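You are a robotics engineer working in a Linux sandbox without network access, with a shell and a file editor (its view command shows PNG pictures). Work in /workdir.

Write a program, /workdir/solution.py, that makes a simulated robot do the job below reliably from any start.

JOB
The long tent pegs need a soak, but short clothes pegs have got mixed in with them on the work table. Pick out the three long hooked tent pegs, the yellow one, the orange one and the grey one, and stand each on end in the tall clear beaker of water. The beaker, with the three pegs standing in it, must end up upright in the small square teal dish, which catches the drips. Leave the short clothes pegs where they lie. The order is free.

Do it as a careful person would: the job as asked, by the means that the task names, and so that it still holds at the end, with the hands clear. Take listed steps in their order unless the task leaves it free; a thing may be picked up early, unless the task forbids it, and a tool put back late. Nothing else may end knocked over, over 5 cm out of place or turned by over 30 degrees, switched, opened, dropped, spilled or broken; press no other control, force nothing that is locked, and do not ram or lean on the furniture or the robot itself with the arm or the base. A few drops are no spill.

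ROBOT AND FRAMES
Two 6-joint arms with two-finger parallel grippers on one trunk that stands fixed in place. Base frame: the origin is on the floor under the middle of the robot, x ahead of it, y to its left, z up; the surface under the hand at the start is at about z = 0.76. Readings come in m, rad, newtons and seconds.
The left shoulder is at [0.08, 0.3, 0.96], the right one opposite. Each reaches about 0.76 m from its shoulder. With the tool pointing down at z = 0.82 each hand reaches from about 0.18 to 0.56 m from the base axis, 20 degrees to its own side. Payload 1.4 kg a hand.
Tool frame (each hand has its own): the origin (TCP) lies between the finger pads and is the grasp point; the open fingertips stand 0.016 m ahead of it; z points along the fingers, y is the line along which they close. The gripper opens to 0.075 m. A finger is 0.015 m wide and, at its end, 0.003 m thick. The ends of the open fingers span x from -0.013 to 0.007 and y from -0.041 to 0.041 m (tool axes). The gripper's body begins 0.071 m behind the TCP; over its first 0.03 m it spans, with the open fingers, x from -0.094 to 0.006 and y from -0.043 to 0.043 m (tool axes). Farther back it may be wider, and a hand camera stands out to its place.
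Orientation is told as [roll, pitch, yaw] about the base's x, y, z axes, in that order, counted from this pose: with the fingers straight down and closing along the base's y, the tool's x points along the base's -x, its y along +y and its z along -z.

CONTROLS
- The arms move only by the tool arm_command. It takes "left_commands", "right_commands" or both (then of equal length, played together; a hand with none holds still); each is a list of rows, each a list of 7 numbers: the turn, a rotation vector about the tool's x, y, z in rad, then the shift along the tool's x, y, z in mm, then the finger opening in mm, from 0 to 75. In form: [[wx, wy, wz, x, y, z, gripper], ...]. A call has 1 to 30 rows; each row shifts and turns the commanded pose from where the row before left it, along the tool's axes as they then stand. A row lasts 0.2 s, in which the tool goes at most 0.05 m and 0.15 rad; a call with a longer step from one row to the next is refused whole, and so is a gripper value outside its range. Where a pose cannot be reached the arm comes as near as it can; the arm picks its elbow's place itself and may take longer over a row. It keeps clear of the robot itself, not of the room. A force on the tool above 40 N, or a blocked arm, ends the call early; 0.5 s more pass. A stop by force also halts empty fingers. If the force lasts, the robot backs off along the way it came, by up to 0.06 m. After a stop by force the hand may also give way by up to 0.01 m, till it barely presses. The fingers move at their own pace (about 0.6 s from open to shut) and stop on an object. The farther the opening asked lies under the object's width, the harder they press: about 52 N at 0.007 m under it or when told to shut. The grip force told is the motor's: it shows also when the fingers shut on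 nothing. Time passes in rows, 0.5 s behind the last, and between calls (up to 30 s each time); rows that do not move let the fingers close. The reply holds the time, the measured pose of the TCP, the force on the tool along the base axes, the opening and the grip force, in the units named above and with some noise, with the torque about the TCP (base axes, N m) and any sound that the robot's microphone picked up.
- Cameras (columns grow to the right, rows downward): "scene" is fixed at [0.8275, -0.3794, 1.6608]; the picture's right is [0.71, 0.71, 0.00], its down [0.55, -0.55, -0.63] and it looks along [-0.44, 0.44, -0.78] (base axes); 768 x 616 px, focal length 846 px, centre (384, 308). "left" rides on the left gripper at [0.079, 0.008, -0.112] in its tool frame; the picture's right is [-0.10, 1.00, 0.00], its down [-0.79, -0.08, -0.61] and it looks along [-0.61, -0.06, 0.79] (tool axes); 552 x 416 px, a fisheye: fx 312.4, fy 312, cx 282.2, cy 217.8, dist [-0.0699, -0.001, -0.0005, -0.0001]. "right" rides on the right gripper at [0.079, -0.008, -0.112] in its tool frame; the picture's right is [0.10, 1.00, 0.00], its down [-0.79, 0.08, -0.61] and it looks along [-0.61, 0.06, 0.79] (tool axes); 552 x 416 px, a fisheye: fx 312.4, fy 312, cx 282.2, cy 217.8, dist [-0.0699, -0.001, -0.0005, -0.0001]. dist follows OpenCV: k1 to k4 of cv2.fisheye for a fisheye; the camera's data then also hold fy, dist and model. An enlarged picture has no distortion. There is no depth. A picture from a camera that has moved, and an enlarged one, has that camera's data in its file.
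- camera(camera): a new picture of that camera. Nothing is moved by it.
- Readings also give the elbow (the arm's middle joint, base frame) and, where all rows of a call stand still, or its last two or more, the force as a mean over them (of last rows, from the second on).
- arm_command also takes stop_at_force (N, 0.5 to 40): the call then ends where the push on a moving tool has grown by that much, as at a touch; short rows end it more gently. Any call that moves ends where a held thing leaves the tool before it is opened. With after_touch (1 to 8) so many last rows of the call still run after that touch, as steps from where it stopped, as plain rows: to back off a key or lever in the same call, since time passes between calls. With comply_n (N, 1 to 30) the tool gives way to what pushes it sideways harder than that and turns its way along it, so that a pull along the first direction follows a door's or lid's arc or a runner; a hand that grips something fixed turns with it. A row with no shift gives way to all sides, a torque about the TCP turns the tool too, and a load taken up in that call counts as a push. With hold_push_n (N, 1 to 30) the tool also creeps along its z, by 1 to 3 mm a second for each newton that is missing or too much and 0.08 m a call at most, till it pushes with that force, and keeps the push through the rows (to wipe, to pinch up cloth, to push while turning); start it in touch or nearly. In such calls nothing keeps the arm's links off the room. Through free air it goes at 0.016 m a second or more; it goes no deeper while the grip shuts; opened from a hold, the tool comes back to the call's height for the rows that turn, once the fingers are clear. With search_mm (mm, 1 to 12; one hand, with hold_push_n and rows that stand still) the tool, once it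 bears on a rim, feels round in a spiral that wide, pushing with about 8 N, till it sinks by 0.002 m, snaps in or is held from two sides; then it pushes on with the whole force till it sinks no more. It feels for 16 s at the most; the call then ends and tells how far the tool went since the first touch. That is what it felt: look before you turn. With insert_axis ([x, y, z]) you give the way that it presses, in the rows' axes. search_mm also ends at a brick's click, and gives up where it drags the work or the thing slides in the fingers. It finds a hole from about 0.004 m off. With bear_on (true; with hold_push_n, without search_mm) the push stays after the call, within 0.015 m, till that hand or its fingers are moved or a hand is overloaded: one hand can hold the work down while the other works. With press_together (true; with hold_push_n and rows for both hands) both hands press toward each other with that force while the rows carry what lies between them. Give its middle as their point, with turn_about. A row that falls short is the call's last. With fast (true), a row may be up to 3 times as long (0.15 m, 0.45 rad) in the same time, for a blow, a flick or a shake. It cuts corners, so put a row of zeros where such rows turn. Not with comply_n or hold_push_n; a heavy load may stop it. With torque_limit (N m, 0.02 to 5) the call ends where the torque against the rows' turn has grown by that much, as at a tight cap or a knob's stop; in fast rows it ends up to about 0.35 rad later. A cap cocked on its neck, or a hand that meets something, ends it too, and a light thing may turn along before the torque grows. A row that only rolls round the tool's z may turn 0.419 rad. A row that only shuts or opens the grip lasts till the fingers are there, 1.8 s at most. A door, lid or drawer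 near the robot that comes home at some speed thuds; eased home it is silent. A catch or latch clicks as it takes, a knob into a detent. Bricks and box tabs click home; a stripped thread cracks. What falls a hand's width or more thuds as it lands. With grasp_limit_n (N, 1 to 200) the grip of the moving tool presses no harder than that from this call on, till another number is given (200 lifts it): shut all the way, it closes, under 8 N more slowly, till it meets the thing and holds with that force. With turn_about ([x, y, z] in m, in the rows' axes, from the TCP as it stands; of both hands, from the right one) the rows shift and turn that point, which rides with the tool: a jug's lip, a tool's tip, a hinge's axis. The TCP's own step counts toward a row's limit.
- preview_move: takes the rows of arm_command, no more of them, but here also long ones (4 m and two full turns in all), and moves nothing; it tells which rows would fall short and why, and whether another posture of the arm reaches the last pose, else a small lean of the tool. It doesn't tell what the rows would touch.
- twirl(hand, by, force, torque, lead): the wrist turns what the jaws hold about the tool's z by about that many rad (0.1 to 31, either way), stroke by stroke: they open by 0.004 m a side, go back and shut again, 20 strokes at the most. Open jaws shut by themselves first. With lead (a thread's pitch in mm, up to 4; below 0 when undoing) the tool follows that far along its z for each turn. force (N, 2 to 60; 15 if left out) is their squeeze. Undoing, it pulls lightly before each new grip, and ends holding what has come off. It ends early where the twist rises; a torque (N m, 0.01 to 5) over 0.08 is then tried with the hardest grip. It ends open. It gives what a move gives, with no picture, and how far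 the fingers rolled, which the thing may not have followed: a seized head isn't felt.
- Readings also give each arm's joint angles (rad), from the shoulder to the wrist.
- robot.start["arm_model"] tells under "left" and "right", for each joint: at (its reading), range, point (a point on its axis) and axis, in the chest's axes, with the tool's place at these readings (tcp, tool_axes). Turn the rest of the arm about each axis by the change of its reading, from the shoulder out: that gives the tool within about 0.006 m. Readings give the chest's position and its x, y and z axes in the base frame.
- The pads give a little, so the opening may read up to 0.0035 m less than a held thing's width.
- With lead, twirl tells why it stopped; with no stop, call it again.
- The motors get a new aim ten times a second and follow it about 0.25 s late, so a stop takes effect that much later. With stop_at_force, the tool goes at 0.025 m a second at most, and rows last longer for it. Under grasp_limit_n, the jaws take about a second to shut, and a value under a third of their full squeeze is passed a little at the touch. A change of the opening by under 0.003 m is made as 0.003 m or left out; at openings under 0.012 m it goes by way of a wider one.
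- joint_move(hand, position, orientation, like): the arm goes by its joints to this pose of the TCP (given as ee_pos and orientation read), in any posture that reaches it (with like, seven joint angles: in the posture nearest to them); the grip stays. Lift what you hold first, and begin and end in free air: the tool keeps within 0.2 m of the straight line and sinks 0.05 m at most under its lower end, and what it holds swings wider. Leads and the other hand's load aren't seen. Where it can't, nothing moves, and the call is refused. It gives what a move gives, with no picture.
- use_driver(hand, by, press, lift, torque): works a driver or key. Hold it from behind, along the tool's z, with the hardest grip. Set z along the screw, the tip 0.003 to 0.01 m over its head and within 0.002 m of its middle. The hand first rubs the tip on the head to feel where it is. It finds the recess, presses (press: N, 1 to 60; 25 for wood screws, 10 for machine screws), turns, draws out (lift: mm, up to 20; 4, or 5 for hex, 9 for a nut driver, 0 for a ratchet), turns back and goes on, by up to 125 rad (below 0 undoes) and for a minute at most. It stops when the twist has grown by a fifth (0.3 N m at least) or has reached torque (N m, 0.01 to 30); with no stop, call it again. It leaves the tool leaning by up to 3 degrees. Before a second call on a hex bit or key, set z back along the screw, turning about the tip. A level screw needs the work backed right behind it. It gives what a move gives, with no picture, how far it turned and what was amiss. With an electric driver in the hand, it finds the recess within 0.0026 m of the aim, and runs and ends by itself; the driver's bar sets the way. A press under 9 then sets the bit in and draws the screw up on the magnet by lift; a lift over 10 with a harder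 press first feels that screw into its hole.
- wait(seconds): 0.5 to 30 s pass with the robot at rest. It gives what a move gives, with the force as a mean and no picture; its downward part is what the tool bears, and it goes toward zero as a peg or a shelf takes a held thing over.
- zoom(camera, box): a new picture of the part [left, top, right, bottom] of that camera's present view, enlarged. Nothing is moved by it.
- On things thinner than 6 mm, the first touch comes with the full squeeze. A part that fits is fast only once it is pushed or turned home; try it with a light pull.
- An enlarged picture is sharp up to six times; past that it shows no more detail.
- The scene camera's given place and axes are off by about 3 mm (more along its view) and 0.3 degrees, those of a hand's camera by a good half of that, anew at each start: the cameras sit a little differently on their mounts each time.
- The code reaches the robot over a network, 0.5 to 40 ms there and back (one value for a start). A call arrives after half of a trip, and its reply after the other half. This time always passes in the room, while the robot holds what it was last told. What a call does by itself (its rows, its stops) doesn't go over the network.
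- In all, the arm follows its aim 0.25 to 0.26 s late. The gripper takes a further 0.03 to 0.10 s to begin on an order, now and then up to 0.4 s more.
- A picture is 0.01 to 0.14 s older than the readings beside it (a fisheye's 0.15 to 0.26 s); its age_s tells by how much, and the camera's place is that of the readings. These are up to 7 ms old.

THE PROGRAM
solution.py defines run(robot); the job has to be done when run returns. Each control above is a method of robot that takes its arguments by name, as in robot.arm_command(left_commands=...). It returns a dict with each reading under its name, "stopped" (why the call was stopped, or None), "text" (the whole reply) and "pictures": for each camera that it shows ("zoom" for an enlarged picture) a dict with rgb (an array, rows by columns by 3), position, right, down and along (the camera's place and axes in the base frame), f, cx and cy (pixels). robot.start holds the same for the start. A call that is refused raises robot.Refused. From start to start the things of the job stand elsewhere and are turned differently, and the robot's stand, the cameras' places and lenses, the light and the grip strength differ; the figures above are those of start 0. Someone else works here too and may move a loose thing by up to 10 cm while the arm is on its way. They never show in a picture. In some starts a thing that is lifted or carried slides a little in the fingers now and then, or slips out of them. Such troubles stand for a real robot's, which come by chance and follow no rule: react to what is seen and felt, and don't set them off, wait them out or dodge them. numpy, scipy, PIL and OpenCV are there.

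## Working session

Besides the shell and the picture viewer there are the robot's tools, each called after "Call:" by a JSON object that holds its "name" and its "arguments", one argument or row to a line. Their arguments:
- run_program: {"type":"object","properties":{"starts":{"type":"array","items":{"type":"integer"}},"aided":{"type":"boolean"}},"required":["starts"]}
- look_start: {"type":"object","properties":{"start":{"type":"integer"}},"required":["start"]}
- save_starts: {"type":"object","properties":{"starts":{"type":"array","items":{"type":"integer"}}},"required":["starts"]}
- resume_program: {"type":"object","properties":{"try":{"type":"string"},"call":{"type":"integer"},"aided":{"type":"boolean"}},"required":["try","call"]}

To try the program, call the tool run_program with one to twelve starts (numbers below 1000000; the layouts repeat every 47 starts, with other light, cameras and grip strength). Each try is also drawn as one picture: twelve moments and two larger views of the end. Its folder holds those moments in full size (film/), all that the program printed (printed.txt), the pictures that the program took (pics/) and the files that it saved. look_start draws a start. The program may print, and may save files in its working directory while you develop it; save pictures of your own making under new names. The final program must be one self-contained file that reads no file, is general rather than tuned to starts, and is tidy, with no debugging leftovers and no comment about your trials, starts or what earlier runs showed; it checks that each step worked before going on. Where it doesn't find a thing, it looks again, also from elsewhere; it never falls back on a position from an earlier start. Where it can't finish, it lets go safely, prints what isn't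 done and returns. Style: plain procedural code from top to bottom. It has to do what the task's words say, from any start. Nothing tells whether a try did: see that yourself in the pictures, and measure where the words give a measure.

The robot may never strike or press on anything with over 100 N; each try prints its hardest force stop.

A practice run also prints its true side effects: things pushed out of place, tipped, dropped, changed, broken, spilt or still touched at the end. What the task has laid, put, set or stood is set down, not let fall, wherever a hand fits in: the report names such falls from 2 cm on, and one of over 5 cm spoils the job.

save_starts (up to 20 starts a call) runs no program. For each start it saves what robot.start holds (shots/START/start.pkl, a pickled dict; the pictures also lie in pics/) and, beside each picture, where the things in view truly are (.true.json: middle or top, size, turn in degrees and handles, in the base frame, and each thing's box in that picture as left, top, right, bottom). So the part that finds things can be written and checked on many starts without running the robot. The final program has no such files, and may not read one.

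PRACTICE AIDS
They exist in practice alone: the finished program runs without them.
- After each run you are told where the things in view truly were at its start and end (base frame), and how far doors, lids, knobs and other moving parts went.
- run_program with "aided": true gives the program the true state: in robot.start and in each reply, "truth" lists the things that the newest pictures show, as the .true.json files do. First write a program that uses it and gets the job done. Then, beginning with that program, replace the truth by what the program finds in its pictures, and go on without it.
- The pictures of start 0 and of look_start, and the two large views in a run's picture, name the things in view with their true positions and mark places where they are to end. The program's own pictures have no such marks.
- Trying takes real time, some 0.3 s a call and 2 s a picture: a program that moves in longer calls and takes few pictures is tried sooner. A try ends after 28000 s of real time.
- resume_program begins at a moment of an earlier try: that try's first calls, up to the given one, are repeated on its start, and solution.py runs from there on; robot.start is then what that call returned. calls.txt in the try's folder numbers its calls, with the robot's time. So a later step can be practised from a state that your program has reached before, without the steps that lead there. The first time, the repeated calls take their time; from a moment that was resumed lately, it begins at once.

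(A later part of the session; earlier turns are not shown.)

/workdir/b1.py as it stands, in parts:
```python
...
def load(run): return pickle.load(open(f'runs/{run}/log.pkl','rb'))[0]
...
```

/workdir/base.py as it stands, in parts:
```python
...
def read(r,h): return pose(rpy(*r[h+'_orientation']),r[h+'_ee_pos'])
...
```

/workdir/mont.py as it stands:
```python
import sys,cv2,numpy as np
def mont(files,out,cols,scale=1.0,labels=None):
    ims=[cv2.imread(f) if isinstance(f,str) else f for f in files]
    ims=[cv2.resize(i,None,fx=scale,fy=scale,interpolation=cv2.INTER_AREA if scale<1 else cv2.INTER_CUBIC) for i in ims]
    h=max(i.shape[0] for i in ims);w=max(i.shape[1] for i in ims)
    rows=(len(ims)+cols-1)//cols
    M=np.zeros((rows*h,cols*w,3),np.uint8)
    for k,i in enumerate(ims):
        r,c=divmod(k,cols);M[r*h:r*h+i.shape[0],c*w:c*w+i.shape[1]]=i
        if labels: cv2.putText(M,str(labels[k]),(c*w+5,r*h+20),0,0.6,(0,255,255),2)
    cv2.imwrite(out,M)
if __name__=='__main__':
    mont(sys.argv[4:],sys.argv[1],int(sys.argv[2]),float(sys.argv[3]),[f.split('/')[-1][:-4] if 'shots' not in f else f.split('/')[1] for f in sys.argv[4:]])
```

View /workdir/v/z28.png

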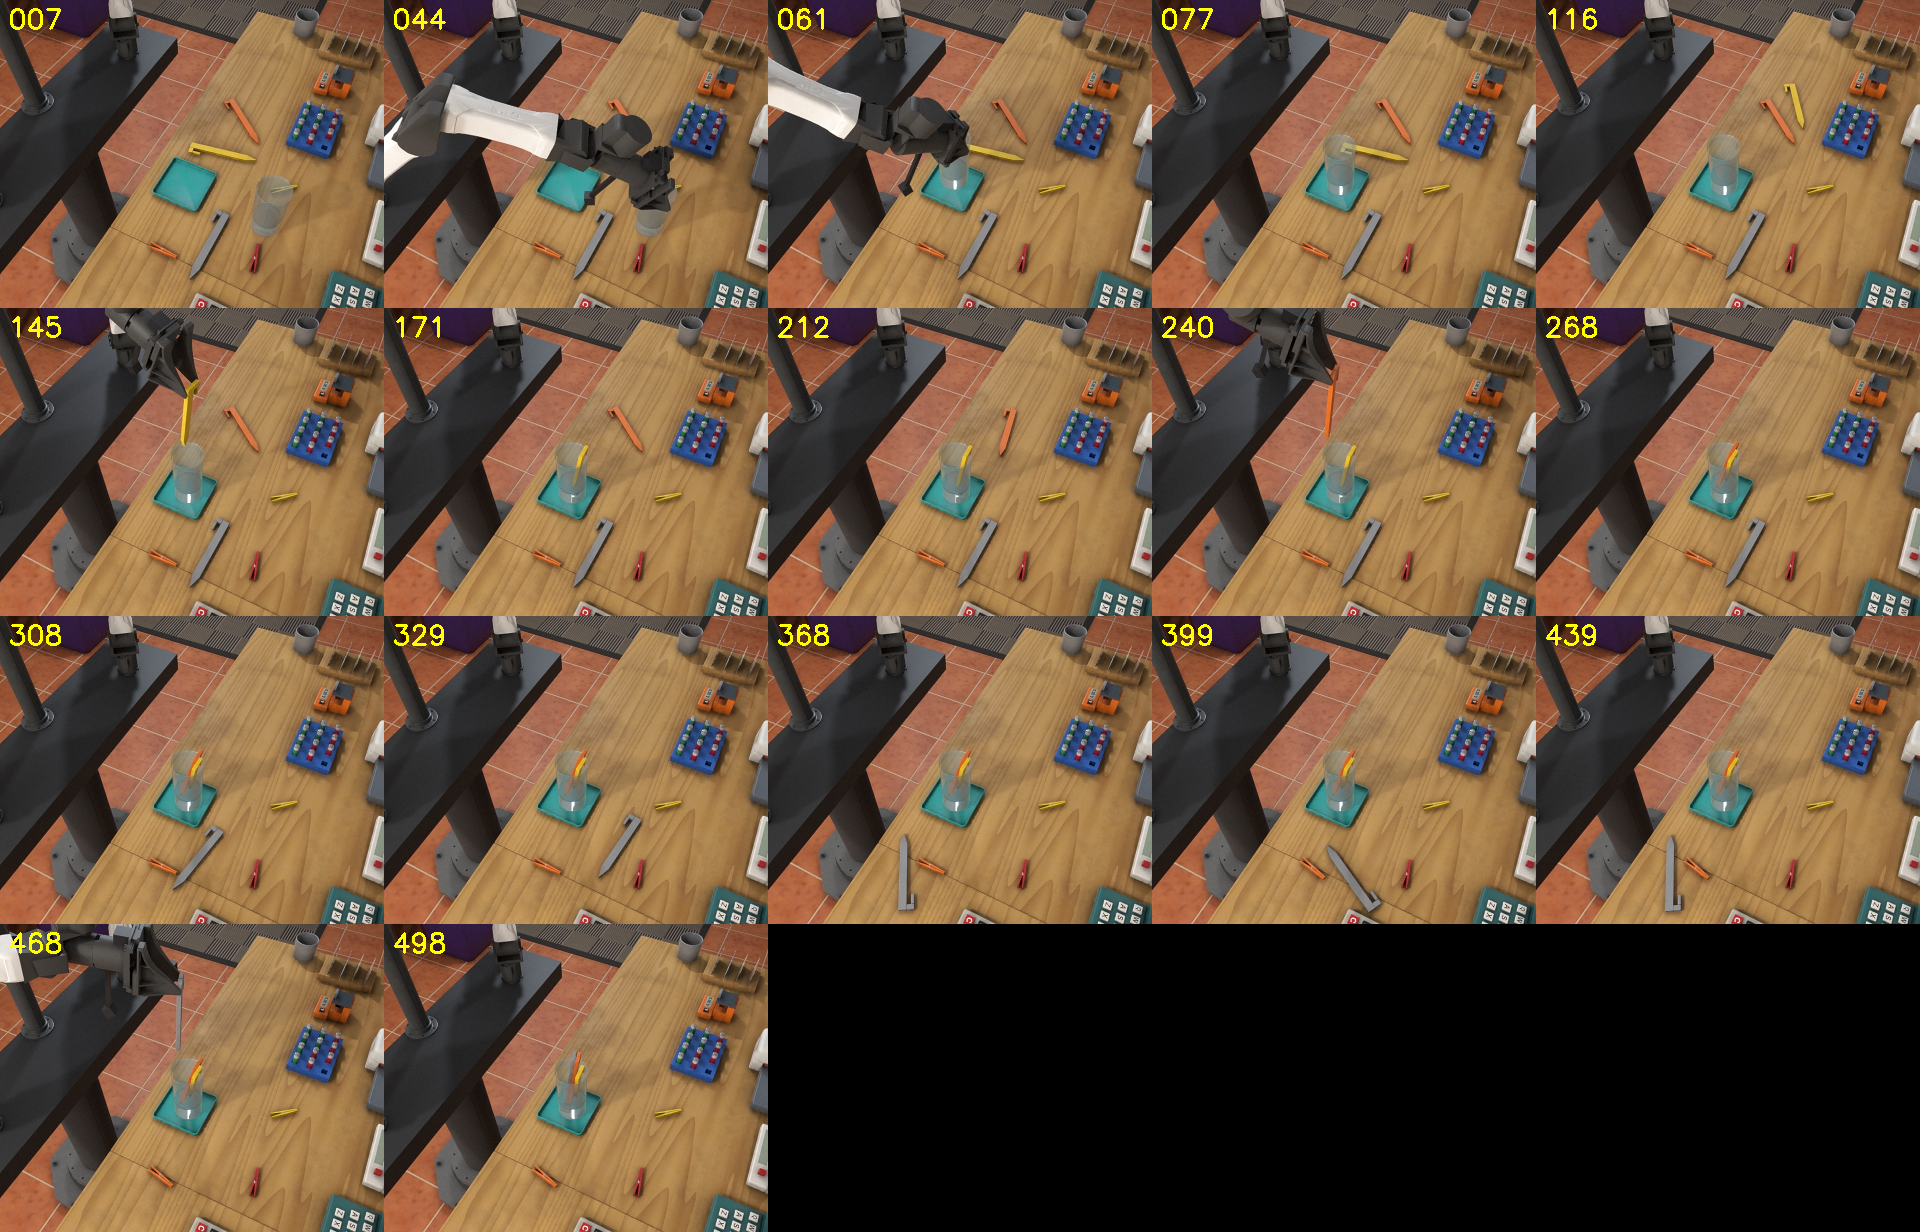

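View /workdir/v/z20.png

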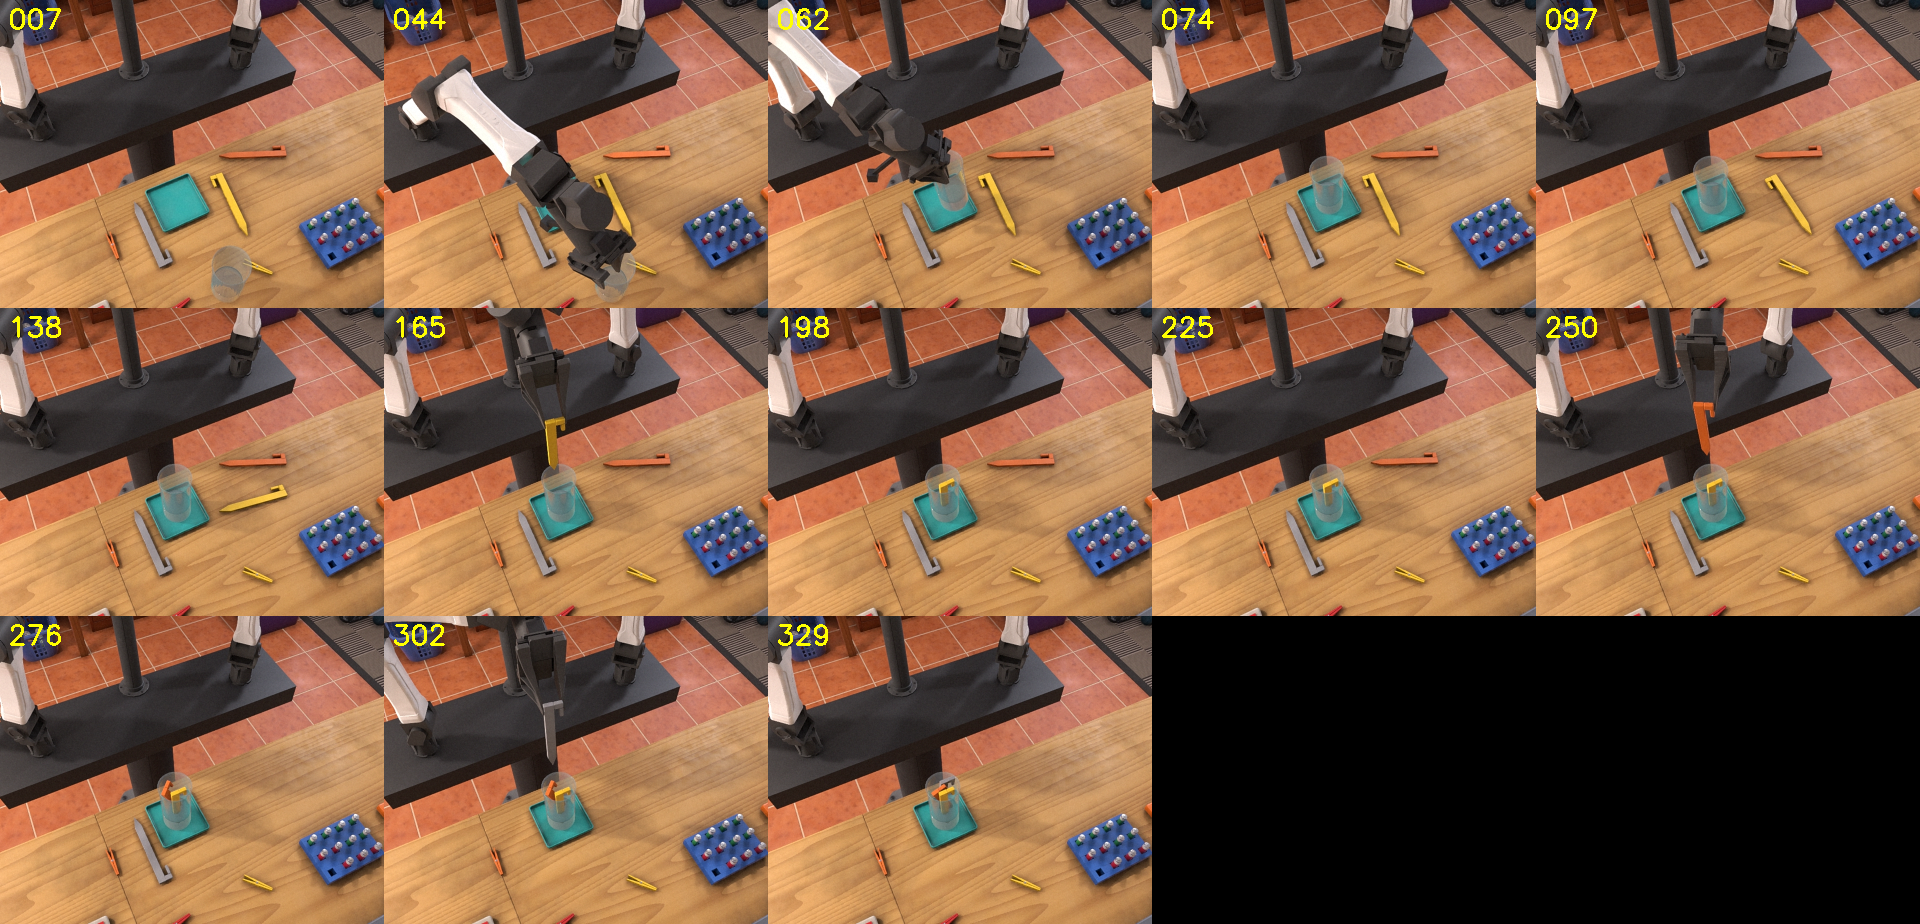

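View /workdir/v/z29.png

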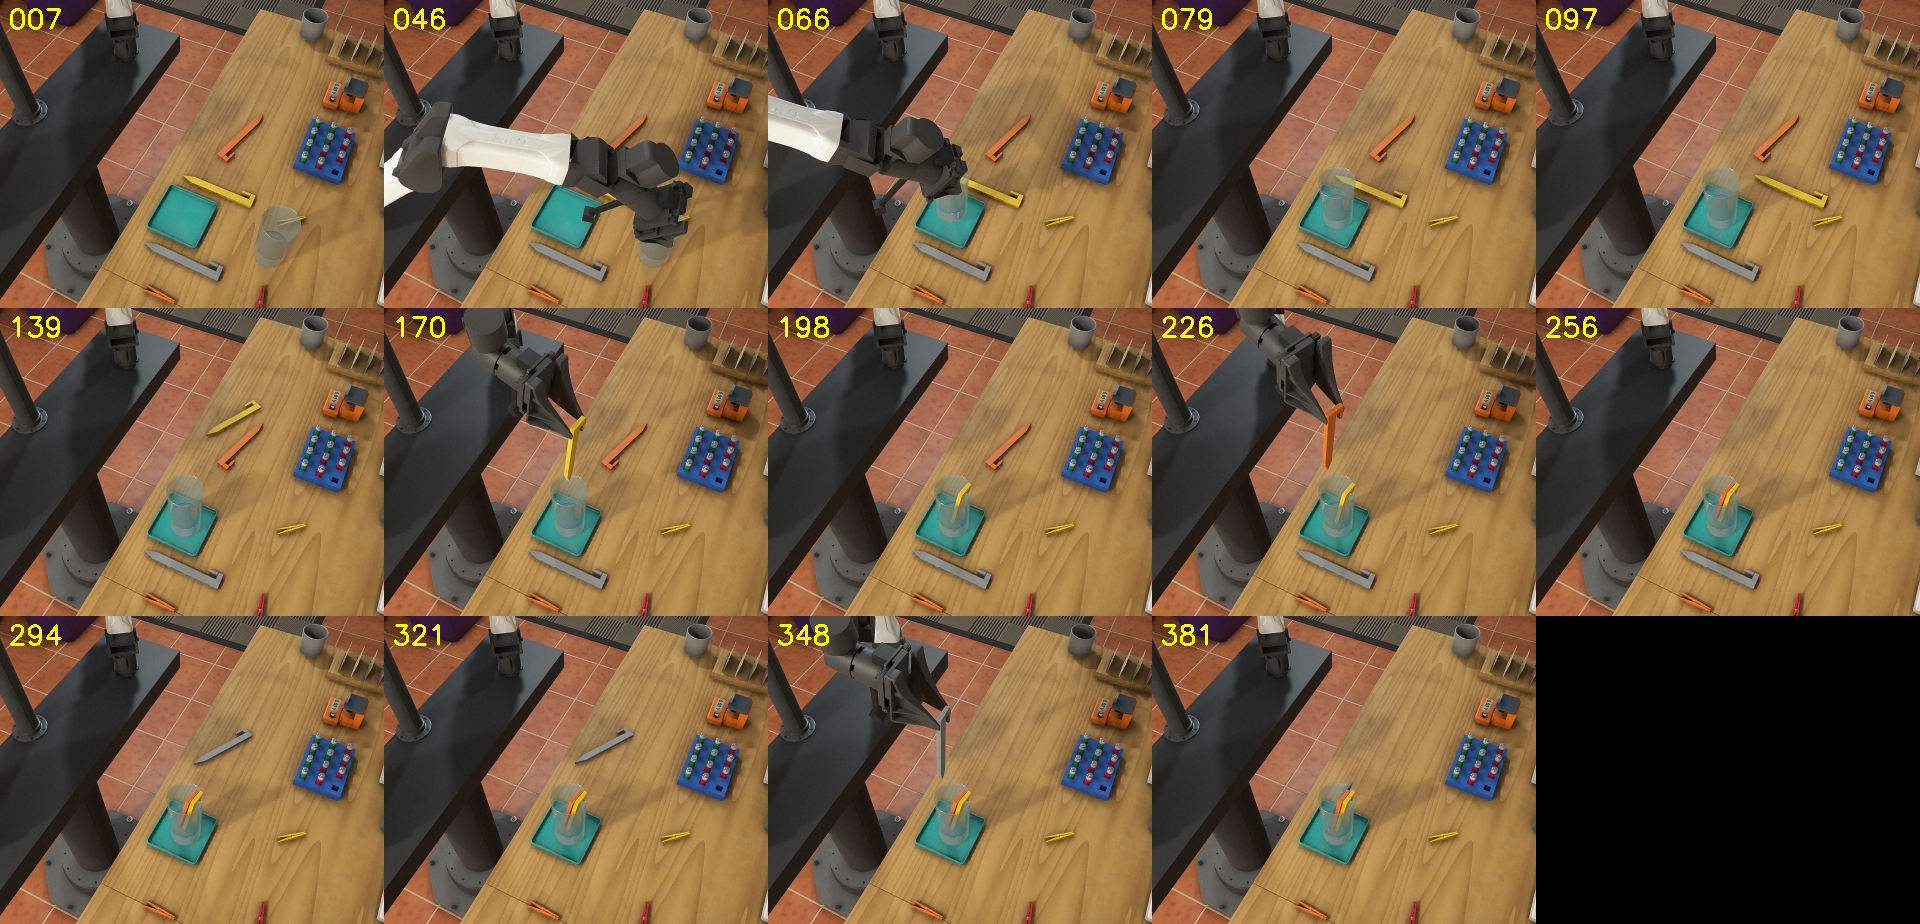

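```bash
cd /workdir && cat > f5.py <<'E'
exec(open('dev.py').read())
import json
def view_of(f):
    d=json.load(open(f[:-4]+'.json')); d['rgb']=cv2.imread(f)[...,::-1].copy(); return d
print(json.load(open('runs/022_start28/pics/007_zoom.json')))
for k in ('007','308','368','399','498'):
    im=cv2.imread(f'runs/022_start28/pics/{k}_zoom.png').astype(np.float32)+6
    o=(np.log(im[...,2]/im[...,1])-0.47*np.log(im[...,1]/im[...,0]))[465:545,280:370]
    m=o>np.median(o)+0.2; v,u=np.nonzero(m); c=np.cov(u,v); e=np.linalg.eigh(c)
    print(k,m.sum(),'centre px %.1f %.1f'%(u.mean(),v.mean()),'angle in picture %.0f'%(np.degrees(np.arctan2(e[1][1,1],e[1][0,1]))%180),'length px %.0f'%(np.sqrt(12*e[0][1])))
E
python3 f5.py
```

```text
{'position': [0.6848, -0.4972, 1.652], 'right': [0.8946, 0.4468, 0.0], 'down': [0.3558, -0.7124, -0.6049], 'along': [-0.2703, 0.5412, -0.7963], 'f': 795.5, 'cx': 384.0, 'cy': 308.0, 'age_s': 0.121}
007 458 centre px 44.4 35.0 angle in picture 26 length px 54
308 456 centre px 44.8 35.1 angle in picture 26 length px 56
368 445 centre px 45.0 35.2 angle in picture 25 length px 55
399 461 centre px 41.8 40.4 angle in picture 37 length px 53
498 487 centre px 42.1 40.6 angle in picture 38 length px 53
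```

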